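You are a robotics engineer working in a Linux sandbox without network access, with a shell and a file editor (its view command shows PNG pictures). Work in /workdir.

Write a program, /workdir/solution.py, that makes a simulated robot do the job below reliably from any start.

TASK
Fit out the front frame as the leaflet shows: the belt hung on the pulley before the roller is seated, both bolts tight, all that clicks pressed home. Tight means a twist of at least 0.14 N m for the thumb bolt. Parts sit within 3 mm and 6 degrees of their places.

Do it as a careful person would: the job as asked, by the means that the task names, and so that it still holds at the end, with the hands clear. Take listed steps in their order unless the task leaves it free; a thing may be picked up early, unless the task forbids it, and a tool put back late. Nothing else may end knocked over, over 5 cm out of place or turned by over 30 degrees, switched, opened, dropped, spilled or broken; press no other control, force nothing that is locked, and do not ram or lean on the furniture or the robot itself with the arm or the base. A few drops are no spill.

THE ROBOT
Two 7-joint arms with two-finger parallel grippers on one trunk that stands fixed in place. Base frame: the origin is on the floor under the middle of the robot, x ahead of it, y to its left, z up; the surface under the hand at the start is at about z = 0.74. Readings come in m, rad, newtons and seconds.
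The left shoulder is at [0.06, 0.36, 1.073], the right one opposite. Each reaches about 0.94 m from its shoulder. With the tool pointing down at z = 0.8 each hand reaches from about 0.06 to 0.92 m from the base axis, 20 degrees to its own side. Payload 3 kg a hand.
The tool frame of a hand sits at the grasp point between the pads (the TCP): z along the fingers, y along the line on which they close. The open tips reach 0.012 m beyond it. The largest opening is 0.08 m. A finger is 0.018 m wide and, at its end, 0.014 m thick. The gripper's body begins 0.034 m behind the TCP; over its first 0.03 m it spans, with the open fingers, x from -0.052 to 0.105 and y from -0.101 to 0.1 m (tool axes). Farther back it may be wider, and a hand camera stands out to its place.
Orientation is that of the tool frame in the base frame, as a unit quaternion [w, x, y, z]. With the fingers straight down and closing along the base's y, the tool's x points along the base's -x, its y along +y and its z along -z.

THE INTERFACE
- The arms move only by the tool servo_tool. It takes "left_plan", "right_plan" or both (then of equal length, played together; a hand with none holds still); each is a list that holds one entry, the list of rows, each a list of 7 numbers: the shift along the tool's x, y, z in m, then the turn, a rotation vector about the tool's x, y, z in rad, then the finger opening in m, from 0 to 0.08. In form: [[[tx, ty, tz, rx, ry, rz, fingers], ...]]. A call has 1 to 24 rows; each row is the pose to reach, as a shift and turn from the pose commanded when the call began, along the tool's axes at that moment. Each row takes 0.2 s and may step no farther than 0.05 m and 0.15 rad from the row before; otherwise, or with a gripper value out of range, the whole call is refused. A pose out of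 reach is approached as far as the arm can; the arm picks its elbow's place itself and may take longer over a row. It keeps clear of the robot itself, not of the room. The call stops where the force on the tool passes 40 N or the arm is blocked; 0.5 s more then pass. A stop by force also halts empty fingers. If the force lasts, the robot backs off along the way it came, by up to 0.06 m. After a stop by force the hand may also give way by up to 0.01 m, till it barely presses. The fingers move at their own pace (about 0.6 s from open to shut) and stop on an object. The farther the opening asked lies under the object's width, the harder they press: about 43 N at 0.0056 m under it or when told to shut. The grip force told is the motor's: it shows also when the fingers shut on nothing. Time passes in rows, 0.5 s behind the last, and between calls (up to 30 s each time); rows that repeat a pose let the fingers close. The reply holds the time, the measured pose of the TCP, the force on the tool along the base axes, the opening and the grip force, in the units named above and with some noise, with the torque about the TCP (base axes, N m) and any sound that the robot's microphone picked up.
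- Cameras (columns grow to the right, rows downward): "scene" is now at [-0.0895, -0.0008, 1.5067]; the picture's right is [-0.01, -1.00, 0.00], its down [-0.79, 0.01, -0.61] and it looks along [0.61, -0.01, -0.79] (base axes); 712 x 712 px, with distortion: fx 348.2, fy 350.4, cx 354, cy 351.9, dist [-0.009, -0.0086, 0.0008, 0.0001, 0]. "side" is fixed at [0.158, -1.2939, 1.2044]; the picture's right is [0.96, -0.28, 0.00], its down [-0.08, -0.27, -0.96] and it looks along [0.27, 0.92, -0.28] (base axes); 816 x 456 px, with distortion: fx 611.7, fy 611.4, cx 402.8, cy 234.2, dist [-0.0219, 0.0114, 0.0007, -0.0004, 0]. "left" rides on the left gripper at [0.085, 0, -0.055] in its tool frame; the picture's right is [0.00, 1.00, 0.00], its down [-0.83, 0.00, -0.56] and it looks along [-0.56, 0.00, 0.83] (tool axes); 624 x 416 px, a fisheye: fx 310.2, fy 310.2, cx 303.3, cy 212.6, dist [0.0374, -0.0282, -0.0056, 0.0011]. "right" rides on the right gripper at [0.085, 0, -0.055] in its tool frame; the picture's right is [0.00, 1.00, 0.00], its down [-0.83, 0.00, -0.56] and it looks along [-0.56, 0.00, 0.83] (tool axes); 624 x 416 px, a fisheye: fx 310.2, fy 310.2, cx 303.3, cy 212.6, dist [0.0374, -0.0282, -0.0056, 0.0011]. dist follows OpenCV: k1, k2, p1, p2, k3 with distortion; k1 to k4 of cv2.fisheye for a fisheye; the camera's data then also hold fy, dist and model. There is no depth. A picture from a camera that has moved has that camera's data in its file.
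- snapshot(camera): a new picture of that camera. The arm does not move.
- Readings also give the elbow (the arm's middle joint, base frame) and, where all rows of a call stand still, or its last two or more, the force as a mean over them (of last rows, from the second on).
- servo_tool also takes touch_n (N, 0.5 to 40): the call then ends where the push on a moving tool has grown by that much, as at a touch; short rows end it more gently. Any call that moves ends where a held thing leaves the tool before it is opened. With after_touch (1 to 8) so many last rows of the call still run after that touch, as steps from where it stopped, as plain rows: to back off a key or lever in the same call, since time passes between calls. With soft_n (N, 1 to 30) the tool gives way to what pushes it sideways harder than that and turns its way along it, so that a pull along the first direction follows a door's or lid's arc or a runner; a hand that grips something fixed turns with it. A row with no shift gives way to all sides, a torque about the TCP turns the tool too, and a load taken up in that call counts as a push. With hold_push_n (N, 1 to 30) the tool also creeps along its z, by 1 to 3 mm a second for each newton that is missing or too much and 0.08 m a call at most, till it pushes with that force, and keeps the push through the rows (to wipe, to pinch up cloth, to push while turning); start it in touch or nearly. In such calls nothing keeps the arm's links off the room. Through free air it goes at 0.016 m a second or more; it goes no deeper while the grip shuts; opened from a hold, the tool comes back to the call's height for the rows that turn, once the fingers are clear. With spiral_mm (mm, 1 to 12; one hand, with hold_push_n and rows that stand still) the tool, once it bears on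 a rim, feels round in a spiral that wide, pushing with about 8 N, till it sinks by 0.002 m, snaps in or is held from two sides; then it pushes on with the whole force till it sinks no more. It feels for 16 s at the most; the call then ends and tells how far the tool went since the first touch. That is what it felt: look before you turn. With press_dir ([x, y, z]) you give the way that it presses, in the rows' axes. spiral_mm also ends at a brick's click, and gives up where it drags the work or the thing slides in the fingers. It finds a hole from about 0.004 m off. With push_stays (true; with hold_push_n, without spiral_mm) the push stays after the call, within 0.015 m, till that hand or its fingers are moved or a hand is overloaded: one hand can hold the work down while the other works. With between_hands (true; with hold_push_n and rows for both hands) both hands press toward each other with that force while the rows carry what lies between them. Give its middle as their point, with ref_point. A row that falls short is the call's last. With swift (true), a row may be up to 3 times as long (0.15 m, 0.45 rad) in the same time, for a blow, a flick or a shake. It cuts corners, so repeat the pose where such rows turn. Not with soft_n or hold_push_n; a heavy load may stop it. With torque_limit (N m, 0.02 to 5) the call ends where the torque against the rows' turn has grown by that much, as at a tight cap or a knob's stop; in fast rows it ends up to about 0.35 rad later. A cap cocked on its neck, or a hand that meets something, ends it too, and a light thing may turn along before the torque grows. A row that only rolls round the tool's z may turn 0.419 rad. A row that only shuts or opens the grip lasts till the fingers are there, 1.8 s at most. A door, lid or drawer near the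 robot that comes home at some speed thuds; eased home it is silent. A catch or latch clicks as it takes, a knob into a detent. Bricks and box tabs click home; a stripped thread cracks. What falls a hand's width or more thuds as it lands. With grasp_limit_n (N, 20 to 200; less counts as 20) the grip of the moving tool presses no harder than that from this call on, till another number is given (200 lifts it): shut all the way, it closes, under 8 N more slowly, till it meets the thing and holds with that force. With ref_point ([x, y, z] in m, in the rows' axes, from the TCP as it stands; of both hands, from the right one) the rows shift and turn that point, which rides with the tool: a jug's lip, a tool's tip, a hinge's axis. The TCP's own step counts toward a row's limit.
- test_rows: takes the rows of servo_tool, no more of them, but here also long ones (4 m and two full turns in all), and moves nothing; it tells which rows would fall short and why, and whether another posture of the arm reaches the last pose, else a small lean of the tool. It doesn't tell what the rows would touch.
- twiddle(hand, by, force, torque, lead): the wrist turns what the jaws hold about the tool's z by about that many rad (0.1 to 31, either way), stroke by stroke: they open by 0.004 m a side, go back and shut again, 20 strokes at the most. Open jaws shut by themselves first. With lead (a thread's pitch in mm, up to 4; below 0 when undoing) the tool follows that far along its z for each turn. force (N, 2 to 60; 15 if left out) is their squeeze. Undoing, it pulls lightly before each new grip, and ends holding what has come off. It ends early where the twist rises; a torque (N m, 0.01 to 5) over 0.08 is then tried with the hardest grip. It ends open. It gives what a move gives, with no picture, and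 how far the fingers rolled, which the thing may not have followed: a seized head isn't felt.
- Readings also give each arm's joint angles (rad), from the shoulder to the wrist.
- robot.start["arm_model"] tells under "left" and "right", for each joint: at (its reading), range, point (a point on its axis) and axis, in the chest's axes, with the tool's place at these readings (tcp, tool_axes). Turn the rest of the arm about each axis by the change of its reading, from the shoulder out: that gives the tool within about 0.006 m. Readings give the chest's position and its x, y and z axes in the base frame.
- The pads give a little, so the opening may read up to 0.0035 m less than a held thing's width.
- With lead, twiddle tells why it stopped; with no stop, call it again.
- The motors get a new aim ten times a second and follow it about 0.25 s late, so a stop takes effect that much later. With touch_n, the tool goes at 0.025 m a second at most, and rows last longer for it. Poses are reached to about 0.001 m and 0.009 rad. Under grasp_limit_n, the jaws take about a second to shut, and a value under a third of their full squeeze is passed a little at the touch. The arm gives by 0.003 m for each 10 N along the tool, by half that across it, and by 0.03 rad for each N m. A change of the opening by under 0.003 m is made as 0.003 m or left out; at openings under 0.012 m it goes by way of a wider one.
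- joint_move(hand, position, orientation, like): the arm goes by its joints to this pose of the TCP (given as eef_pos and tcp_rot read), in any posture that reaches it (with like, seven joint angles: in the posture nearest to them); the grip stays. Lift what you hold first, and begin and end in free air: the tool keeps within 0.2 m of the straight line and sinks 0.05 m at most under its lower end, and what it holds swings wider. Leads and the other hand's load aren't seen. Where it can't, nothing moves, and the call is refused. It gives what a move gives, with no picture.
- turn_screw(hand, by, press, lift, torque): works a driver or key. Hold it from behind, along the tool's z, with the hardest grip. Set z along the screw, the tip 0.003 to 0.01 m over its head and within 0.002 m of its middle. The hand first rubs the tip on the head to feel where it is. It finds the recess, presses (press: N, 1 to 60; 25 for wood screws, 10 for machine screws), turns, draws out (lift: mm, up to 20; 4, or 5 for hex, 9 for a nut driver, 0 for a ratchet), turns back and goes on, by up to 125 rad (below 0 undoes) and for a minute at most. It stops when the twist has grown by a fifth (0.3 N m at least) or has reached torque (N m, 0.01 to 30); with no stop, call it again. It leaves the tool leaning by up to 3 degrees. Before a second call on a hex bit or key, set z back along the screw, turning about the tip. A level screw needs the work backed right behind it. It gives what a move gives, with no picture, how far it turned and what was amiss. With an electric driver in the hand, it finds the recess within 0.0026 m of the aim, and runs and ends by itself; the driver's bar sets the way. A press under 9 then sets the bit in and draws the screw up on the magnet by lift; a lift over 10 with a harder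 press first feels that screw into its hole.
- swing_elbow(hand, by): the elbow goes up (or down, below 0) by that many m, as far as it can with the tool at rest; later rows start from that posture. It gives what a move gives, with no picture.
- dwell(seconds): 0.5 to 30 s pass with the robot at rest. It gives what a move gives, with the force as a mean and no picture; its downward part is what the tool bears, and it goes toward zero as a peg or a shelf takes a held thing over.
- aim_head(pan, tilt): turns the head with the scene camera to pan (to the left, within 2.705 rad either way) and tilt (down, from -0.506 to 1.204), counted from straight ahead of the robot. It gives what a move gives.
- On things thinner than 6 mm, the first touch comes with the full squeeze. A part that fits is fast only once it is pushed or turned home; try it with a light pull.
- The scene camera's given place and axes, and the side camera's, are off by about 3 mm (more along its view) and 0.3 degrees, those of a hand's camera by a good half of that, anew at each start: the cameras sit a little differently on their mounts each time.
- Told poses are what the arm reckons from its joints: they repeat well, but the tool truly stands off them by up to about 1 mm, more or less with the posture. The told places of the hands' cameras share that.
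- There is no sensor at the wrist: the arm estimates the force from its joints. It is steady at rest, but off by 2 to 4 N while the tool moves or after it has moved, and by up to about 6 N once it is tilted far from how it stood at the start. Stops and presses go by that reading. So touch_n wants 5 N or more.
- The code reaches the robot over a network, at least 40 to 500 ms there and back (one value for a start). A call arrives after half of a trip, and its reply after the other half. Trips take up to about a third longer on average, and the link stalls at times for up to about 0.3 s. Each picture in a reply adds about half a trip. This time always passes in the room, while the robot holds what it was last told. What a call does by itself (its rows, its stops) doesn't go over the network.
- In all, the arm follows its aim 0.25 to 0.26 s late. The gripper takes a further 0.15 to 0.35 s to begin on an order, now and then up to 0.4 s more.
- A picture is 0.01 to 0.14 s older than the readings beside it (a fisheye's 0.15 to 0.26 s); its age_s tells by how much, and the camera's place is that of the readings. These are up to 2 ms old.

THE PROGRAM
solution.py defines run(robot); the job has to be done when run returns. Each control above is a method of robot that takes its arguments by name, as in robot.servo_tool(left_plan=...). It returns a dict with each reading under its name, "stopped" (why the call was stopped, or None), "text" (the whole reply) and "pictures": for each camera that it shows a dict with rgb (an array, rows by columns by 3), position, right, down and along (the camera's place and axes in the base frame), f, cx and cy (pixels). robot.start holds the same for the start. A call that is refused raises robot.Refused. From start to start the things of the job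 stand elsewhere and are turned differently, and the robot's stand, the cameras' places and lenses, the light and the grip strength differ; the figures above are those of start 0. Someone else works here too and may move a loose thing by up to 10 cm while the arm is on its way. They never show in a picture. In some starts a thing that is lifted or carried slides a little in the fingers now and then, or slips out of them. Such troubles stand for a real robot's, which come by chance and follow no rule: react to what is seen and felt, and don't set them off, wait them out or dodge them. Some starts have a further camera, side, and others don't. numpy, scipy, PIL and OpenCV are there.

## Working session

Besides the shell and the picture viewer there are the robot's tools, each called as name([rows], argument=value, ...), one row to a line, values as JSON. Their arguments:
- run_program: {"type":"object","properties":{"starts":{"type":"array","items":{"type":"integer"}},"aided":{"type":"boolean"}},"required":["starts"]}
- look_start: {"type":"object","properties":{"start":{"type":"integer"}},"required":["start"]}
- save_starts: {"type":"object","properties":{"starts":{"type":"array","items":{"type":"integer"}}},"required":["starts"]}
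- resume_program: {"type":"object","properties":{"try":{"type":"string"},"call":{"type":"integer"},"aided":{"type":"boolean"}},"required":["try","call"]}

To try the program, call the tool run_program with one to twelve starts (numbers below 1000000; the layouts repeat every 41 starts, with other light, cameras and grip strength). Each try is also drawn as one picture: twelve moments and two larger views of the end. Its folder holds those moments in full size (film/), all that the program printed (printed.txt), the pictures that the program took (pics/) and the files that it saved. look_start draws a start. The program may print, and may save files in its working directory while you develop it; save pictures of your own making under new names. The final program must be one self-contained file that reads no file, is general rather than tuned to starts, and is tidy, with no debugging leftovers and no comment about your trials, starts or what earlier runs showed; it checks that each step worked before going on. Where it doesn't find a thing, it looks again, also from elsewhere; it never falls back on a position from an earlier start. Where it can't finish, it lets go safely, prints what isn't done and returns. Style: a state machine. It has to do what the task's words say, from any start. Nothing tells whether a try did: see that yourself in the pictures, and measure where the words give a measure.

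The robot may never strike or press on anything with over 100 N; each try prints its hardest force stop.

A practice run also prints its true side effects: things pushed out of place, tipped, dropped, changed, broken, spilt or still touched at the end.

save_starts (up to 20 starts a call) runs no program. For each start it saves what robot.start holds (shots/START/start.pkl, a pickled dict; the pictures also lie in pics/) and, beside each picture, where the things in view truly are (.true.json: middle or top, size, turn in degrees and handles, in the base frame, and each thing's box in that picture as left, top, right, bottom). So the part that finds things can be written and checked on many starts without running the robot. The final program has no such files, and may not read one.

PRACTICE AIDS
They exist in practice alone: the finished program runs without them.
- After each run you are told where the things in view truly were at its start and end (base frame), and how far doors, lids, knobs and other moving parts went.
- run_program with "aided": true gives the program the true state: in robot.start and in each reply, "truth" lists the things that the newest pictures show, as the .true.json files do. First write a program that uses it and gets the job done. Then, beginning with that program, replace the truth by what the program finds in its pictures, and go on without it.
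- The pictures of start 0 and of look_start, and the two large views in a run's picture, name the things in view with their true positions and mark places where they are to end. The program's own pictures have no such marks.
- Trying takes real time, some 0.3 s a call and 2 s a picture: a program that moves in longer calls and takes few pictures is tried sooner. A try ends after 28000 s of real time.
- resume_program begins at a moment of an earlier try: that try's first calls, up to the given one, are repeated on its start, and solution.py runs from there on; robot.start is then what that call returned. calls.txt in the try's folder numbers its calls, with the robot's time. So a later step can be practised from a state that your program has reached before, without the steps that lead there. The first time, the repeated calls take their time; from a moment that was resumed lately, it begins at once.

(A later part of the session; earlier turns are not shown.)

```bash
cd /workdir/dev && ls && cat src/60_job.py
```

```text
a.py
base0.py
belt.sh
br.sh
bs.sh
build.py
drop.py
dropr.py
drops.py
e1.py
e2.py
e3.py
e4.py
e5.py
e6.py
e7.py
e8.py
ed.py
exp1.py
exp10.py
exp2.py
exp3.py
exp4.py
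exp5.py
exp6.py
exp7.py
exp8.py
exp9.py
exp_head.py
f.sh
ff.pkl
ff2.pkl
ff2.py
ff3.pkl
ff3.py
final_v1.py
fitframe.py
fp.py
geo.py
hard.pkl
hard.py
harness.py
layouts.pkl
lg.sh
lib.py
lib0.py
old_geometry.py
old_hand.py
old_plan.py
old_push.py
rl.sh
seats.py
sh.py
src
src_v2
src_v3a
src_v3b
src_v3c
src_v3d
src_v3e
src_v4a
stats.py
sub.py
t1.py
t10.py
t11.py
t12.py
t13.py
t14.py
t15.py
t16.py
t17.py
t18.py
t19.py
t2.py
t20.py
t21.py
t22.py
t23.py
t24.py
t25.py
t26.py
t27.py
t28.py
t29.py
t3.py
t30.py
t31.py
t32.py
t33.py
t34.py
t35.py
t36.py
t37.py
t38.py
t4.py
t40.py
t41.py
t42.py
t43.py
t44.py
t45.py
t46.py
t47.py
t48.py
t49.py
t5.py
t50.py
t51.py
t52.py
t53.py
t54.py
t55.py
t56.py
t57.py
t58.py
t59.py
t6.py
t7.py
t8.py
t9.py
tw.sh


# ------------------------------------------------------------------ the job

ATTEMPTS = 20                   # for each step
REPLANS, MOST_HITCHES = 25, 2   # for each transfer
HEAD_AIMS = [(0, 0.9), (0, 0.7), (0.3, 0.8), (-0.3, 0.8)]
BOLT_TWIST, BOLT_SWEEP, BOLT_WINDINGS = 0.14, 84 * DEG, 24      # N m; one stroke; the most pairs of strokes in one go


class State(Enum):
    ORIENT = auto()
    SEARCH = auto()
    EXAMINE = auto()
    CHOOSE = auto()
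    APPROACH = auto()
    GRASP = auto()
    SLIDE = auto()
    REHANG = auto()
    CARRY = auto()
    LOWER = auto()
    THREAD = auto()
    TIGHTEN = auto()
    RELEASE = auto()
    INSPECT = auto()
    PRESS = auto()
    ADVANCE = auto()
    RECOVER = auto()
    FINISH = auto()
    END = auto()


class Job:
    """The state machine. Each state is a method that returns the next state."""

    def __init__(self, robot):
        self.robot, self.readings = robot, dict(robot.start)
        self.bench, self.hands, self.transfer = Bench(), [], Transfer()
        self.roller, self.belt = self.bench.roller, self.bench.belt
        self.steps, self.attempts = list(STEPS), 0
        self.hunt = self.lead = None
        self.holding = self.tight = self.jammed = False

    def run(self, state=State.ORIENT):
        while state is not State.END:
            mark(self, state)  #DBG
            try:
                state = getattr(self, state.name.lower())()
            except Exception as trouble:    # whatever it is, the hands have to be got clear
                0 if isinstance(trouble, (Hindered, self.robot.Refused)) else print("Error", __import__("traceback").format_exc()[-140:])  #DBG
                print(f"{self.kind.name}, {state.name.lower()}: {trouble}")
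                state = State.END if state is State.FINISH else State.RECOVER

    @property
    def kind(self):
        return self.steps[0][0]

    @property
    def seat(self):
        return hanging_belt(self.roller.pose) if self.kind is BELT else self.steps[0][1]

    @property
    def hand(self):
        return self.transfer.hand

    @property
    def piece(self):
        return self.transfer.piece

    @property
    def held(self):
        """The piece in the fingers."""
        return Body(self.piece.kind.shape, self.hand.pose @ inverse(self.transfer.hold))

    def way_to(self, hand, end):
        load = [self.transfer.load] if self.holding and hand is self.hand else []
        return route(hand, hand.aim, end, self.bench.bodies(), load)

    def clear_for(self, hand):
        """Get both hands into free air, and all but this one to rest. A cramped arm goes there as well."""
        for other in self.hands:
            other.back_out()
            if other.cramped or other is not hand and distance_between(other.aim, other.rest) > 30 * MM:
                other.retire(self.way_to(other, other.rest))

    def travel(self, hand, end):
        """Bring a hand to a pose, the other one out of its way first."""
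        self.clear_for(hand)
        hand.move(*self.way_to(hand, end), pace=CARRY if self.holding else FAST)

    def look_from(self, options):
        """A view from the first of some hands and tool poses that can be got to, if any can."""
        bodies = self.bench.bodies()
        for hand, tool in options:
            if room([tool], FULL_OPENING, bodies) > 10 * MM and arm_room(hand, tool, bodies) > 0:
                self.clear_for(hand)
                if hand.reaches(self.way_to(hand, tool)):
                    hand.opening = FULL_OPENING
                    self.travel(hand, tool)
                    return self.bench.look(hand)
        return None

    def look_at(self, piece, tool=None):
        """Match a piece in a view from a tool pose; the roller is looked at from over its end."""
        hand = self.hand
        self.clear_for(hand)
        hand.opening = FULL_OPENING
        self.travel(hand, shifted(OVER_ROLLER_END, piece.pose[:3, 3] * (1, 1, 0)) if piece.kind is ROLLER else tool)
        view = self.bench.look(hand)
        match = locate(piece.kind, piece.pose, [view], self.bench.bodies(piece), 5 * MM)
        note("  seen", p6(inverse(piece.pose) @ match.pose), match.score, match.share)  #DBG
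        self.bench.review(view, piece)
        return match

    def within_reach(self, transfer):
        """Whether the arm can make the whole transfer. If not, the end that is to blame is ruled out."""
        hand, pick, put, bodies = transfer.hand, transfer.pick.way, transfer.put.way, self.bench.bodies(transfer.piece)
        self.clear_for(hand)
        there, over = route(hand, hand.aim, pick[-1], bodies), route(hand, pick[-1], put[-1], bodies, [transfer.load])
        if hand.reaches([*there, pick[0], *over, put[0]]):
            return True
        hand.rule_out(pick[0] if hand.reaches([put[-1], put[0]]) else put[0])
        return False

    def tool_at(self, goal):
        """The tool pose at which the piece, held as it is, stands at a goal, with the least turn."""
        tools = [goal @ turn @ self.transfer.hold for turn in self.piece.kind.turns]
        return min(tools, key=lambda tool: angle_between(tool, self.hand.aim))

    def doubt(self, piece, near=None):
        """Have a close look at how a piece lies, where it is thought to be or near some other pose."""
        piece.pose = next(place for place in (near, piece.pose, piece.last) if place is not None)
        self.lead = piece, apply(piece.pose, piece.kind.shape.painted.centre)
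        self.bench.lose(piece)
        return State.EXAMINE

    def set_down(self):
        """Lower what is held onto whatever is under it, and let go."""
        hand = self.hand
        hand.way_out = [hand.aim]
        with suppress(Hindered):
            hand.feel(shifted(hand.aim, -hand.aim[2, 3] * Z), pace=5 * MM)
        hand.set_fingers(hand.width + 8 * MM)

    # -------------------------------------------------------------- states

    def orient(self):
        """Move the hands out of the head camera's sight, and find the frame and the leaflet with it."""
        self.hands = [Hand(self.robot, side, self.readings, pose(TABLE_HEIGHT * Z)) for side in SIDES]
        for hand in self.hands:
            hand.move(shifted(hand.aim, max(hand.rest[2, 3] - hand.aim[2, 3], 0) * Z), hand.rest)
            hand.easy_joints = hand.joints
        for pan, tilt in HEAD_AIMS:
            view = View(self.robot.snapshot(camera="scene")["pictures"]["scene"])
            camera = Camera(find_frame(view), spread_of((3, 3, 5), 0.3))
            camera.register(view, [])
            note("  frame", p6(camera.bench), view.frame_score)  #DBG
            if view.frame_score > NO_MATCH:
                for hand in self.hands:
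                    hand.expect(camera.bench)
                leaflet = nudge(LEAFLET, find_leaflet(view), [view], self.bench.bodies(), 42 * MM, 12 * DEG)
                self.bench.fixtures.append(Body(LEAFLET_STAND, leaflet))
                note("  leaflet", p6(leaflet))  #DBG
                return State.SEARCH
            self.robot.aim_head(pan=pan, tilt=tilt)
        return State.FINISH

    def search(self):
        """Look for the missing pieces from one more place."""
        hunt = self.hunt = self.hunt or Hunt(self.bench)
        view = not hunt.over and self.look_from(lookouts(self.hands, hunt.spots, hunt.worth, self.bench.bodies()))
        if not view:
            self.hunt = None
            self.attempts += 0 if any(piece.kind is self.kind for piece in self.bench.loose) else ATTEMPTS // 2
            return State.CHOOSE
        hunt.take(view)
        self.lead = hunt.next_lead()
        return State.EXAMINE if self.lead else State.SEARCH

    def examine(self):
        """Look at a place from all round, and find how the piece lies there if it does."""
        (piece, point), views = self.lead, []
        for _ in range(3):
            options = close_ups(self.hands, point, piece.kind.shape.radius, views, self.bench.bodies())
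            views.append(self.look_from(options))
            if not views[-1]:
                return State.SEARCH
        self.bench.follow_up(views, point)
        bodies = self.bench.bodies()
        if piece is self.roller:
            match = locate_roller(views, bodies)
        else:
            match = locate_fallen(piece.kind, point, views, bodies, piece.last, piece.fell)
        for seat in [*piece.kind.stands, *[seat for kind, seat in self.steps[:1] if kind is piece.kind]]:
            if piece.kind not in (BELT, ROLLER) and level_distance(pose(point), seat) < 30 * MM:
                seated = locate_seated(piece.kind, seat, views, bodies)
                note("  seated", p6(inverse(seat) @ seated.pose), seated.score, seated.share, "or", match.score)  #DBG
                match = seated if seated.score > match.score - 0.05 else match
        note("  examined", piece.kind.name, p6(match.pose), "centre", (apply(match.pose, piece.kind.shape.centre) / MM).round(), "tilt", tilt_of(match.pose) / DEG, match.score, match.share)  #DBG
        if match.score < WEAK_MATCH or match.share < 0.4:
            return State.SEARCH
        piece.pose = match.pose
        if piece is self.roller and self.belt.pose is None and self.belt.last is not None:
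            self.steps = [(BELT, None)] * self.belt.fitted + self.steps
            self.belt.fitted = False
            return self.doubt(self.belt, hanging_belt(piece.pose))
        return State.SEARCH

    def choose(self):
        """Plan the next transfer that the step needs."""
        self.attempts, self.transfer = self.attempts + 1, Transfer()
        if self.attempts > ATTEMPTS:
            return State.FINISH
        pieces = [piece for piece in self.bench.loose if piece.kind is self.kind]
        if not pieces or any(not p.sought or p.kind is ROLLER for p in self.bench.missing):
            return State.SEARCH
        piece = min(pieces, key=lambda p: distance_between(p.pose, self.seat))
        if self.kind is BELT and in_groove(piece.pose, self.seat):
            self.transfer.piece = piece
            return State.ADVANCE
        if self.kind not in (BELT, ROLLER) and in_seat(self.kind, piece.pose, self.seat) and not self.jammed:
            hand = min(self.hands, key=lambda hand: hand.strain(tool_pose(self.seat[:3, 3])) - hand.clicked)
            self.transfer = Transfer(hand=hand, piece=piece)
            return State.PRESS
        for hand in self.hands if self.kind is BELT else ():    # near the trunk, the wrist needs the easy posture
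            hand.cramped |= distance_between(hand.aim, hand.rest) > 30 * MM
        for _ in range(REPLANS):
            transfer = plan_step(self.hands, self.bench, piece, self.seat)
            if not transfer.hand:
                break
            if self.within_reach(transfer):
                self.transfer = transfer
                return State.APPROACH
        print(f"{self.kind.name}: no way to take it")
        self.attempts += 3
        self.clear_for(None)
        for hand in self.hands:
            hand.failed_at = []
        return self.doubt(piece)

    def approach(self):
        """Go over the piece and see that it still lies as planned."""
        def clearance():
            return room(pick.way, pick.opening, self.bench.bodies(piece))

        piece, pick = self.piece, self.transfer.pick
        match, least = self.look_at(piece, pick.way[-1]), min(clearance(), 1.2 * MM) - 0.4 * MM
        if match.absent:
            self.bench.lose(piece)
        elif match.share > 0.3:
            pick.way = [match.pose @ inverse(piece.pose) @ tool for tool in pick.way]
            self.bench.lay(piece, match.pose)
        if not all(p.sought for p in self.bench.missing):
            return State.SEARCH
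        return State.GRASP if clearance() > least else State.CHOOSE

    def grasp(self):
        """Come down round the piece and close on it."""
        hand, piece, transfer = self.hand, self.piece, self.transfer
        way, hand.opening = transfer.pick.way, transfer.pick.opening
        if piece.kind is ROLLER:
            self.travel(hand, way[-1])
        self.bench.lose(piece)
        hand.failed_at.append(way[0])
        if hand.enter(way, 5 * MM):
            raise Hindered("the hand met something on its way down")
        hand.set_fingers(transfer.width - 3 * MM if piece.kind.soft else 0)
        if not hand.grips(transfer.width) or (hand.width > transfer.width + 3 * MM and not transfer.aside):
            raise Hindered(f"the fingers closed to {hand.width / MM:.0f} mm")
        hand.failed_at.pop()
        self.holding, self.jammed = True, False
        hand.way_out = [shifted(tool, transfer.pick.draw) for tool in (*way[:-1], shifted(way[-1], (LIFT - HOVER) * Z))]
        if piece.kind is BELT and round_roller(piece.last, self.roller.pose):
            return State.REHANG
        return State.SLIDE if piece.kind is ROLLER and in_line(piece.last, transfer.goal) else State.CARRY

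    def slide(self):
        """Move the roller along its own length, just off what it rests on."""
        hand, tool = self.hand, self.tool_at(self.transfer.goal)
        hand.move(shifted(hand.aim, 4 * MM * Z), shifted(tool, 4 * MM * Z), tool, pace=5 * MM)
        hand.way_out = [shifted(tool, HOVER * Z)]
        return State.RELEASE

    def rehang(self):
        """Raise the belt till it is evenly round the roller, move it along to the groove and lower it."""
        hand, tool = self.hand, self.transfer.put.way[0]
        rise = apply(self.transfer.goal - self.held.pose, BELT.shape.centre) * (1, 0, 1) + BELT_SAG * Z
        hand.feel(shifted(hand.aim, rise), shifted(tool, BELT_SAG * Z), tool, newtons=2 * TOUCH)
        hand.way_out = [shifted(hand.aim, HOVER * Z)]
        return State.RELEASE

    def carry(self):
        """Bring the piece near its goal, and see how it sits in the fingers."""
        hand, kind, transfer = self.hand, self.piece.kind, self.transfer
        self.travel(hand, transfer.put.way[-1])
        if not hand.grips(transfer.width):
            raise Hindered("it has left the fingers")
        if kind is not ROLLER:
            view = self.bench.look(hand, [self.held])
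            match = locate_held(kind, self.held.pose, hand.pose, view, self.bench.bodies())
            transfer.hold = inverse(match.pose) @ hand.pose
        tool, planned = self.tool_at(transfer.goal), transfer.put.way[0]
        if not transfer.aside and (angle_between(tool, planned) > 8 * DEG
                                   or room([tool], hand.width, self.bench.bodies()) < -1.5 * MM):
            raise Hindered("it has slid too far in the fingers")
        return State.THREAD if kind is BELT and not transfer.aside else State.LOWER

    def lower(self):
        """Lower the piece till it touches, feel round for its seat if it bears on the rim, and push it in."""
        def on_rim():
            note("  high", (hand.pose[2, 3] - tool[2, 3]) / MM)  #DBG
            return hand.pose[2, 3] - tool[2, 3] > min(kind.rim - 3.5, 9.5) * MM

        hand, kind, transfer = self.hand, self.piece.kind, self.transfer
        tool, dropped_in = self.tool_at(transfer.goal), kind.let_go and not transfer.aside
        above = shifted(tool, (hand.aim - tool)[2, 3] * Z - 6 * MM * Z)
        for radius_mm in 4, 7:
            hand.move(above, pace=SLOW)
            hand.clicked, hand.way_out = False, [shifted(tool, 50 * MM * Z)]
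            touched = hand.feel(shifted(tool, 0 if dropped_in else -4 * MM * Z))
            if transfer.aside and kind is not BOLT:
                return State.RELEASE
            if touched and on_rim() and not hand.feel_round(radius_mm):
                continue
            if not kind.stands:
                hand.push_down(LIGHT_PUSH if kind in (MODULE, CUSHION) else FIRM_PUSH)
            if hand.clicked or not on_rim() and level_distance(hand.pose, tool) < 8 * MM:
                return State.TIGHTEN if kind is BOLT and not transfer.aside else State.RELEASE
        raise Hindered("it does not sink into its seat")

    def thread(self):
        """Thread the belt onto the pulley."""
        hand, way = self.hand, belt_way(self.transfer.goal, self.transfer.hold)
        if hand.enter(way, 3 * MM) and distance_between(hand.pose, way[0]) > 5 * MM:
            raise Hindered("it caught on its way")
        hand.way_out = [hand.aim @ pose(-back * MM * Z) for back in (8, 16, 70)]
        return State.RELEASE

    def tighten(self):
        """Turn the bolt in short strokes, which keep the fingers off the roller, till it bears the twist asked."""
        hand, twists, self.tight = self.hand, [], False
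        head = apply(self.held.pose if self.holding else self.seat, BOLT.shape.high * Z)
        middle = min((tool_pose(np.r_[head[:2], self.seat[2, 3] + 40 * MM], side * 90 * DEG) for side in SIDES),
                     key=hand.strain)
        end = middle @ pose(turn=BOLT_SWEEP / 2 * Z)
        if self.holding:
            hand.move(shifted(end, (hand.pose - end)[2, 3] * Z), pace=SLOW)
        else:
            self.travel(hand, shifted(end, 40 * MM * Z))
        hand.set_fingers(BOLT.grips[0].width * MM + 7 * MM)
        self.holding, hand.way_out = False, [shifted(end, 50 * MM * Z)]
        self.bench.lay(self.piece, self.seat)
        while not self.tight and len(twists) < BOLT_WINDINGS:
            twists.append(hand.wind(end, BOLT_SWEEP))
            self.tight = sum(twists[-4:]) / 4 > BOLT_TWIST
        hand.back_out()
        return State.PRESS

    def release(self):
        hand, piece, transfer = self.hand, self.piece, self.transfer
        hand.set_fingers(transfer.put.opening + max(hand.width - transfer.width, 3 * MM * piece.kind.soft))
        self.holding = False
        self.bench.lay(piece, transfer.goal if transfer.aside else self.seat)
        hand.back_out()
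        if piece.kind in (BELT, ROLLER):
            return State.INSPECT
        if transfer.aside:
            return self.doubt(piece)
        return State.ADVANCE if hand.clicked and piece.kind.clicks else State.PRESS

    def inspect(self):
        """See that the roller has stayed where it was put, and then the belt if that has been handled."""
        roller = self.roller
        match = self.look_at(roller)
        if match.score < FAIR_MATCH:
            return self.doubt(roller)
        astray = distance_between(match.pose, roller.pose) > 0.7 * MM
        self.bench.lay(roller, match.pose)
        if self.piece is not roller:
            return self.doubt(self.piece)
        if self.belt.pose is None and self.kind is BELT:
            return self.doubt(self.belt, self.seat)
        return State.CHOOSE if astray or self.transfer.aside else State.ADVANCE

    def press(self):
        """Press the piece home with the shut fingers; how deep they get tells whether it is seated."""
        hand, kind, top = self.hand, self.kind, apply(self.seat, self.kind.shape.high * Z)
        tool = press_access(hand, top, self.bench.bodies(self.piece)).way[0]
        hand.opening = 0
        self.travel(hand, shifted(tool, (kind.rim + 4) * MM * Z))
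        hand.way_out = [shifted(tool, 40 * MM * Z)]
        touched = hand.feel(shifted(tool, -10 * MM * Z))
        note("  top", (hand.pose[2, 3] - tool[2, 3]) / MM)  #DBG
        for newtons in (FIRM_PUSH, HARD_PUSH) if touched and kind is not BOLT else ():
            hand.push_down(newtons)
            if hand.clicked or not kind.clicks:
                break
        proud = hand.pose[2, 3] - tool[2, 3]
        note("  top", proud / MM)  #DBG
        hand.back_out()
        if kind is BOLT and touched and proud < 10 * MM and not (self.tight and proud < 2 * MM):
            self.attempts += 4
            return State.TIGHTEN if self.attempts <= ATTEMPTS else State.FINISH
        if hand.clicked if kind.clicks else -4 * MM < proud < 2.5 * MM:
            return State.ADVANCE
        print(f"{kind.name}: not home")
        self.jammed = True
        return self.doubt(self.piece)

    def advance(self):
        self.piece.fitted = True
        if len(self.steps) == 1:
            return State.FINISH
        self.steps, self.attempts, self.tight, self.jammed = self.steps[1:], 0, False, False
        for hand in self.hands:
            hand.failed_at, hand.clicked = [], False
        if self.kind is BELT and self.belt.fitted:
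            self.belt.fitted = False
            return self.doubt(self.belt)
        return State.CHOOSE

    def recover(self):
        """Set down what is still in the fingers, so as to take it anew; or else open them and start the step again."""
        hand, transfer = self.hand, self.transfer
        self.attempts += 1
        if self.attempts > ATTEMPTS + 2 or not self.bench.found:
            return State.FINISH
        if self.holding and hand.grips(transfer.width):
            if transfer.aside:
                hand.rule_out(transfer.put.way[0])
            transfer.hitches += 1
            if transfer.hitches <= MOST_HITCHES:
                rest = plan_rest(self.hands, transfer, self.held, self.bench.bodies())
                self.transfer = rest if rest.hand else transfer
                return State.CARRY
            self.set_down()
        if self.holding:
            self.piece.last, self.piece.fell, self.holding = self.held.pose, True, False
        if hand and self.piece.pose is not None:
            return self.doubt(self.piece)
        if hand:
            hand.set_fingers(transfer.pick.opening)
            if self.piece is self.roller:
                return self.doubt(self.roller, blend(self.roller.last, blend(CRADLE, ROLLER_SEAT, 0.5), 0.6))
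            for end in transfer.goal, transfer.pick.way[0] @ inverse(transfer.hold):
                if level_distance(self.piece.last, end) < 40 * MM:
                    self.lead = self.piece, apply(end, self.piece.kind.shape.painted.centre)
                    return State.EXAMINE
        return State.CHOOSE

    def finish(self):
        """Say what is left, set down what is held, and take the hands clear."""
        left = [piece.kind.name for piece in self.bench.pieces if not piece.fitted]
        print("Not done: " + ", ".join(left) if left else "All parts are fitted.")
        if self.holding:
            self.set_down()
        if self.bench.found:
            self.clear_for(None)
        return State.END


def run(robot):
    Job(robot).run()
```

```bash
cd /workdir/dev; cat src/20_models.py; cat exp10.py; cat bs.sh
```

```text
# ------------------------------------------------------------------ the work
# Sizes are in mm. The bench axes have their origin on the table under the middle of the frame,
# x along its arms toward the beam, y to the left and z up.

LEFT, RIGHT = 1, -1
SIDES = (LEFT, RIGHT)
TABLE_HEIGHT = 0.74
TABLE = Shape(Solid((-275, 430), (-1000, 465), (-200, 0)))
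TRAY, UNDER_FRAME = Solid((-3, 85), (-200, 200), (30, 34.3)), Solid((-3, 114.5), (-200, 200), (-9, 30))


def frame_side(s):
    """One arm of the frame with its wheel bracket and the block that it stands on."""
    def y(a, b):
        return s * a, s * b

    solids = [Solid((-117.5, 85), y(200, 220), (30, 70)), Solid((-111, 109), y(195.7, 223.8), (0, 30)),
              Solid((7, 12), y(220, 260), (30.5, 50)), Solid((68, 73), y(220, 260), (30.5, 50)),
              post(6.3, (70, 79), (-102, s * 210)), post(7, (70, 79), (100, s * 198)),
              post(6.4, (70, 70), (-60, s * 210)), Solid((114.5, 117.5), y(110, 130), (0, 63)),
              Solid((117.5, 140), y(110, 130), (0, 5), sharp=False)]
    for cheek in y(226, 231), y(251, 256):
        solids += [Solid((12, 68), cheek, (30.5, 41)), Solid((12, 35.5), cheek, (41, 56)),
                   Solid((44.5, 68), cheek, (41, 56))]
    return solids + [block(4, 20, (70, 78), (x, s * 210), sharp=False) for x in (-69.5, -50.5)]


FRAME = Shape(
    TRAY, Solid((-3, -0.4), (-200, 200), (34.3, 38)), Solid((85, 114.5), (-9.4, 9.4), (30, 58.5)),
    *[Solid((85, 114.5), (s * 9.4, s * 220), (30, 70)) for s in SIDES], block(14.3, 75.3, (70, 70), (99.9, -90.2)),
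    post(3.8, (34.3, 46.5), (42, 83.5)), post(3.8, (34.3, 46.5), (42, 177.5)),
    post(5.8, (34.3, 46.5), (48, -40)), post(5.8, (34.3, 46.5), (48, -110)),
    post(32, (34.3, 45), (42, 30), bore=27), post(22.3, (70, 77), (99.7, 59.7), bore=18),
    block(19, 23.5, (34.3, 51), (15.7, -166.2)), block(13.9, 17.5, (51, 51), (15.7, -166.2)),
    block(25.5, 36, (70, 77), (100, 120), sharp=False), *frame_side(LEFT), *frame_side(RIGHT))

STANDS = Shape(
    Solid((-217, -157), (-105, 148), (0, 6)), *[block(52, 20, (6, 52), (-187, y)) for y in (-91, 134)],
    *[block(8, 20, (52, 62), (x, y)) for x in (-209, -165) for y in (-91, 134)],
    *[block(47, 43, (0, 4), (-60, s * 405)) for s in SIDES],
    *[block(8, 32, (4, 9), (x, s * 405)) for s in SIDES for x in (-78, -42)],
    *[block(32, 32, (0, 19.3), (25, s * 405)) for s in SIDES], *[post(7, (19.3, 19.3), (25, s * 405)) for s in SIDES])

NEXT_JOB = Shape(*[Solid(span(x, 18), (-600, -481), (0, 13)) for x in (-215, -168)],
                 Solid((-280, -40), (-900, -600), (0, 14)),
                 Solid((-35, 100), (-900, -545), (0, 75)), Solid((125, 350), (-900, -595), (0, 260)))

LEAFLET = Shape(Solid((0, 1), (-210, 210), (3, 303)), Solid((0, 0), (-200, 200), (11, 275)))
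LEAFLET_STAND = Shape(Solid((-7, 150), (-218, 218), (-5, 310)))
LEAFLET_LEAN = pose(turn=30 * DEG * Y)


@dataclass(frozen=True)
class Paint:
    """A colour in shares of the table's, and how far shade may dim and light may raise it."""
    colour: tuple
    darkest: float = 0.45
    brightest: float = 1.6
    on_top: bool = False    # it stands out only on the faces that look up

    @property
    def drab(self):
        return self.colour is None or np.ptp(self.colour) < 0.2


RIBBED, CREAM = Paint(None, on_top=True), Paint((1.5, 1.47, 1.44), 0.84, on_top=True)
NAVY, GREY = Paint((0.55, 0.6, 0.69), 0.4, 1.2), Paint((0.6, 0.6, 0.63), 0.7, 1.35)
BLACK, GLOSSY_BLACK = Paint((0.3, 0.3, 0.31), 0.2, 1.4), Paint((0.3, 0.3, 0.31), 0.1, 1.9)
GREEN, BLUE, YELLOW = Paint((0.24, 0.51, 0.31)), Paint((0.19, 0.41, 0.85)), Paint((1.25, 1.04, 0.26))
ORANGE, SCARLET, CRIMSON = Paint((1.2, 0.62, 0.25)), Paint((1.13, 0.42, 0.3)), Paint((1.2, 0.4, 0.39), 0.3)


@dataclass(frozen=True)
class Grip:
    """Faces to take a part by: the turn of the closing line off the part's y (None: any), their distance
    apart, the band of heights that the pads may cover, and where along its y the part balances."""
    turn: float
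    width: float
    band: tuple
    balance: float = 0


@dataclass(eq=False)
class Kind:
    """A sort of part, in its own axes: upright as it is fitted, the origin under its middle."""
    name: str
    shape: Shape
    paint: Paint
    ways_round: int         # how many turns about z look and fit alike; 0 for any
    grips: list
    rim: float              # how far above its seat it first meets the frame
    soft: bool = False
    clicks: bool = False
    let_go: float = 0       # how far above its seat the fingers have to leave it
    stands: tuple = ()      # the holders on the bench that are made for it
    ways_over: int = 1      # how many turns about y look and fit alike
    mouth: Solid = None     # where it is hollow and looks pitch dark

    @property
    def colour(self):
        """Its paint, if that stands out on all its faces."""
        return None if self.paint is GREY or self.paint and self.paint.on_top else self.paint

    @cached_property
    def turns(self):
        """The turns about its z that leave the part as it was."""
        return [pose(turn=angle * Z) for angle in np.linspace(0, 2 * np.pi, self.ways_round or 24, False)]

    @cached_property
    def rolls(self):
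        """The same about its y."""
        angles = np.linspace(0, 2 * np.pi, self.ways_over, False)
        return [turned(ORIGIN, angle * Y, self.shape.centre) for angle in angles]

    def spins(self, place):
        """Whether a turn about the vertical makes no difference to it at this pose."""
        return self.ways_round == 0 and abs(place[2, 2]) > 0.98


MODULE = Kind("power module", Shape(
    block(51, 110.5, (0, 2), painted=False), block(43.6, 76.3, (2, 20)),
    *[block(1.6, 76.3, (20, 30.4), (6 * k, 0)) for k in np.arange(-3.5, 4)],
    *[post(6.8, (2, 2), (0, s * 47)) for s in SIDES]), RIBBED, 2, [Grip(90, 44, (21.5, 30))], rim=13)
CAPACITOR = Kind("capacitor", Shape(post(24.7, (0, 36.2)), post(19, (36.2, 36.2))),
                 GREEN, 0, [Grip(None, 25, (14, 36))], rim=11)
SENSOR = Kind("sensor", Shape(block(11.5, 15.5, (0, 42)), *[spot(4, s * 5.75, 35) for s in SIDES]),
              ORANGE, 2, [Grip(0, 16, (21, 42)), Grip(90, 12, (21, 42))], rim=17, clicks=True)
PAD = Kind("motor pad", Shape(post(29.8, (0, 3.5), bore=8), post(23.6, (3.5, 17.8), bore=8)),
           BLUE, 0, [Grip(None, 24, (7.5, 18))], rim=13, soft=True)
GROMMET = Kind("cord grommet", Shape(
    block(31.5, 17.2, (0, 21.7)), *[block(2.8, 27, (0, 21.7), (s * 17.15, 0)) for s in SIDES],
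    *[spot(7, s * 18.55, 10) for s in SIDES]), CREAM, 2, [Grip(0, 18, (13.5, 22)), Grip(90, 37, (4, 22))], rim=12)
BREAKER = Kind("breaker", Shape(post(15.1, (0, 20)), post(9.5, (20, 24))),
               YELLOW, 0, [Grip(None, 16, (9, 20))], rim=7, clicks=True)
SWITCH = Kind("switch", Shape(block(17.5, 27.7, (0, 17)), block(14, 22, (17, 20))),
              CRIMSON, 2, [Grip(0, 28, (9, 17)), Grip(90, 18, (9, 17))], rim=7, clicks=True)
WHEEL = Kind("wheel", Shape(drum(49.6, span(0, 12.4), 25, blunt=True), drum(44.6, span(0, 17.6), 25, blunt=True),
                            drum(7.6, span(0, 29.5), 25, painted=False)),
             GREY, 2, [Grip(0, 18, (41, 50))], rim=15, let_go=10.5, ways_over=72,
             stands=tuple(at_mm(-60, s * 405, 4.3) for s in SIDES))
HOOD = Kind("hood", Shape(block(62.6, 36, (0, 28))),
            GLOSSY_BLACK, 2, [Grip(90, 63, (9, 28)), Grip(0, 36.5, (21.5, 28))],
            rim=20, clicks=True, mouth=block(52, 27, (-0.5, -0.5)))
BELT = Kind("belt", Shape(post(99.7, (0, 9.4), bore=93)), BLACK, 0, [Grip(0, 3.3, (2, 9), 48.2)], rim=5, ways_over=2)
CRADLE, ROLLER_SEAT = at_mm(-187, 0, 73), at_mm(-60, 0, 74)
ROLLER = Kind("roller", Shape(
    drum(42, (-180, 180), painted=False), drum(32, (-183, 183), painted=False, sharp=False),
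    *[drum(size, y, sharp=False) for size, y in ((72, (-155, -152)), (63, (-171, -155)), (72, (-174, -171)))],
    drum(12, (-199, 199), painted=False), *[block(14, 24, (-4, 4), (0, s * 211), painted=False) for s in SIDES],
    *[post(8, (4, 4), (0, s * 210)) for s in SIDES]),
    BLACK, 1, [Grip(90, 42, (-9, 9), -22)], rim=8, ways_over=2, stands=(CRADLE,))
PULLEY_END = Shape(drum(72, (-174, -152)), drum(42, (-152, -110), painted=False), drum(42, (-180, -174), painted=False),
                   drum(12, (-223, -180), painted=False))
ROLLER_END = Kind("roller's end", Shape(block(14, 24, (-4, 4), (0, -211)), post(8, (4, 4), (0, -210))),
                  None, 1, [], rim=0)
BOLT = Kind("thumb bolt", Shape(post(24, (28, 40)), post(12, (21.5, 28), painted=False),
                                post(6, (0, 21.5), painted=False)),
            None, 0, [Grip(None, 24, (29, 40))], rim=21.5, stands=tuple(at_mm(25, s * 405, 2.7) for s in SIDES))
BUMPER = Kind("bumper", Shape(post(27.4, (0, 15.5)), post(22, (15.5, 18.8), sharp=False), post(18.5, (18.8, 19.8)),
                              post(8, (0, 0))),
              BLACK, 0, [Grip(None, 28, (2.5, 16))], rim=9, soft=True, clicks=True)
CUSHION = Kind("cushion", Shape(post(25.4, (0, 13.8)), post(8.4, (0, 0))),
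               SCARLET, 0, [Grip(None, 26, (2.5, 14))], rim=9, soft=True, clicks=True)

# The belt round the pulley's axis, in the roller's axes, and how far below that it hangs.
BELT_ON_PULLEY = pose(-163 * MM * Y, -6 * DEG * Y) @ pose(turn=90 * DEG * X) @ at_mm(0, 0, -4.7)
BELT_SAG = 14 * MM
# Its way there, as shift and yaw: over the shaft, past the frame's arm, across the flange with the held side
# leading, and sideways into the groove.
BELT_WAY = np.array([(-6, -80, 4, 8), (-6, -36, 4, 8), (2, -23, 4, 8), (9, -16, 4, 8), (9, -9, 1, 7),
                     (7.8, -6, 1, 4), (7.8, -2, 1, -1), (9, -1, 0, -1), (11.5, -1, 0, 0)])
ROLLER_PLAY = 46 * MM       # how far the roller can lie off the middle of its cradle


def in_seat(kind, place, seat):
    """Whether a part has entered its seat, so that it needs only pressing or turning home."""
    turn = min(angle_between(place @ turn, seat) for turn in kind.turns) if kind.ways_round else tilt_of(place)
    return level_distance(place, seat) < 2.5 * MM and (place - seat)[2, 3] < (kind.rim - 2) * MM and turn < 10 * DEG


def in_line(roller, place):
    """Whether the roller is off a place only along its own length, and by a little roll."""
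    ends = apply(roller - place, np.outer(SIDES, ROLLER.shape.high * Y))
    return np.abs(ends[:, ::2]).max() < 4 * MM and angle_between(roller, place) < 13 * DEG


def hanging_belt(roller):
    return shifted(roller @ BELT_ON_PULLEY, -BELT_SAG * Z)


def round_roller(belt, roller):
    """Whether the belt stands or hangs round the roller."""
    x, y, z = apply(inverse(roller) @ belt, BELT.shape.centre)
    return np.hypot(x, z) < 42 * MM and abs(y) < ROLLER.shape.high[1] and abs(belt[2, 2]) < 0.9


def in_groove(belt, seat):
    off = apply(belt - seat, BELT.shape.centre)
    note("  belt off", (off / MM).round(1), np.arccos(abs(belt[:3, 2] @ seat[:3, 2])) / DEG)  #DBG
    return np.linalg.norm(off) < 2.1 * MM and abs(belt[:3, 2] @ seat[:3, 2]) > np.cos(5 * DEG)


# The leaflet's steps in their order, as the kind of part and its seat. The belt's seat rides on the roller,
# and the belt is seen to once more when that has been moved.
STEPS = [
    (MODULE, at_mm(42, 130.3, 34)), (CAPACITOR, at_mm(42, 30, 34)),
    (PAD, at_mm(48, -40, 34)), (PAD, at_mm(48, -110, 34)), (SENSOR, at_mm(15.8, -166.1, 34)),
    (BREAKER, at_mm(99.8, 59.8, 70)), (GROMMET, at_mm(99.8, 0, 58.5)), (SWITCH, at_mm(99.8, 119.8, 70)),
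    *[(WHEEL, at_mm(40, s * 241, 20)) for s in SIDES],
    *[(HOOD, at_mm(40, -s * 241, 50)) for s in SIDES],
    (BELT, None), (ROLLER, ROLLER_SEAT), (BELT, None),
    *[(BOLT, at_mm(-60, -s * 210, 56.6)) for s in SIDES],
    *[step for s in SIDES for step in ((BUMPER, at_mm(100, s * 198, 70)), (CUSHION, at_mm(-102, s * 210, 70)))]]


@cache
def gripper(opening_mm):
    """The fingers and the rest of the hand, in the tool's axes."""
    w = opening_mm / 2
    steps = [(9, 0, 14.5, (-6, 12)), (9.5, 7, 19, (-12, -6)), (10, 10, 25, (-20, -12)), (11, 10, 28, (-34, -20))]
    fingers = [Solid((-x, x), (s * (w + inner), s * (w + outer)), z) for x, inner, outer, z in steps for s in SIDES]
    return Shape(*fingers), Shape(
        Solid((-21, 21), (-102, 102), (-100, -34)), Solid((-52, -21), (-17, 17), (-80, -44)),
        Solid((72, 110), (-14, 14), (-84, -46)), Solid((21, 80), (-8, 8), (-100, -68)), post(90, (-170, -100)))
def _release(self):
    hand,piece,transfer=self.hand,self.piece,self.transfer
    if piece.kind is BELT and not transfer.aside:
        note('STAGE threaded'); hand.call('snapshot',camera=hand.name)
        hand.set_fingers(transfer.put.opening + max(hand.width - transfer.width, 0))
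        note('STAGE open'); hand.call('snapshot',camera=hand.name)
        for T in hand.way_out[:-1]:
            hand.move(T,pace=SLOW); note('STAGE back'); hand.call('snapshot',camera=hand.name)
        self.holding=False; self.bench.lay(piece,self.seat); hand.back_out(); return State.INSPECT
    return _rel0(self)
_rel0=Job.release; Job.release=_release
for f in /workdir/runs/$1*/log.txt; do echo -n "$(basename $(dirname $f)):"; awk '/^== THREAD/{on=1; printf "\n"} /^== EXAMINE/{on=0} on&&/^STAGE/{printf " | %s %s",$2,p} on&&/servo_tool/{match($0,/p=\[[^]]*\]/); p=substr($0,RSTART+2,RLENGTH-2); if(/TOUCH/) printf " TOUCH"} on&&/TRUE ribbed/{sub(/.*belt /,""); sub(/ \[[^]]*\]$/,""); printf " B%s",$0}' $f | sed -E 's/\.0\b//g; s/, /,/g; s/ yaw / y/g; s/ tilt / t/g'; echo; done
```

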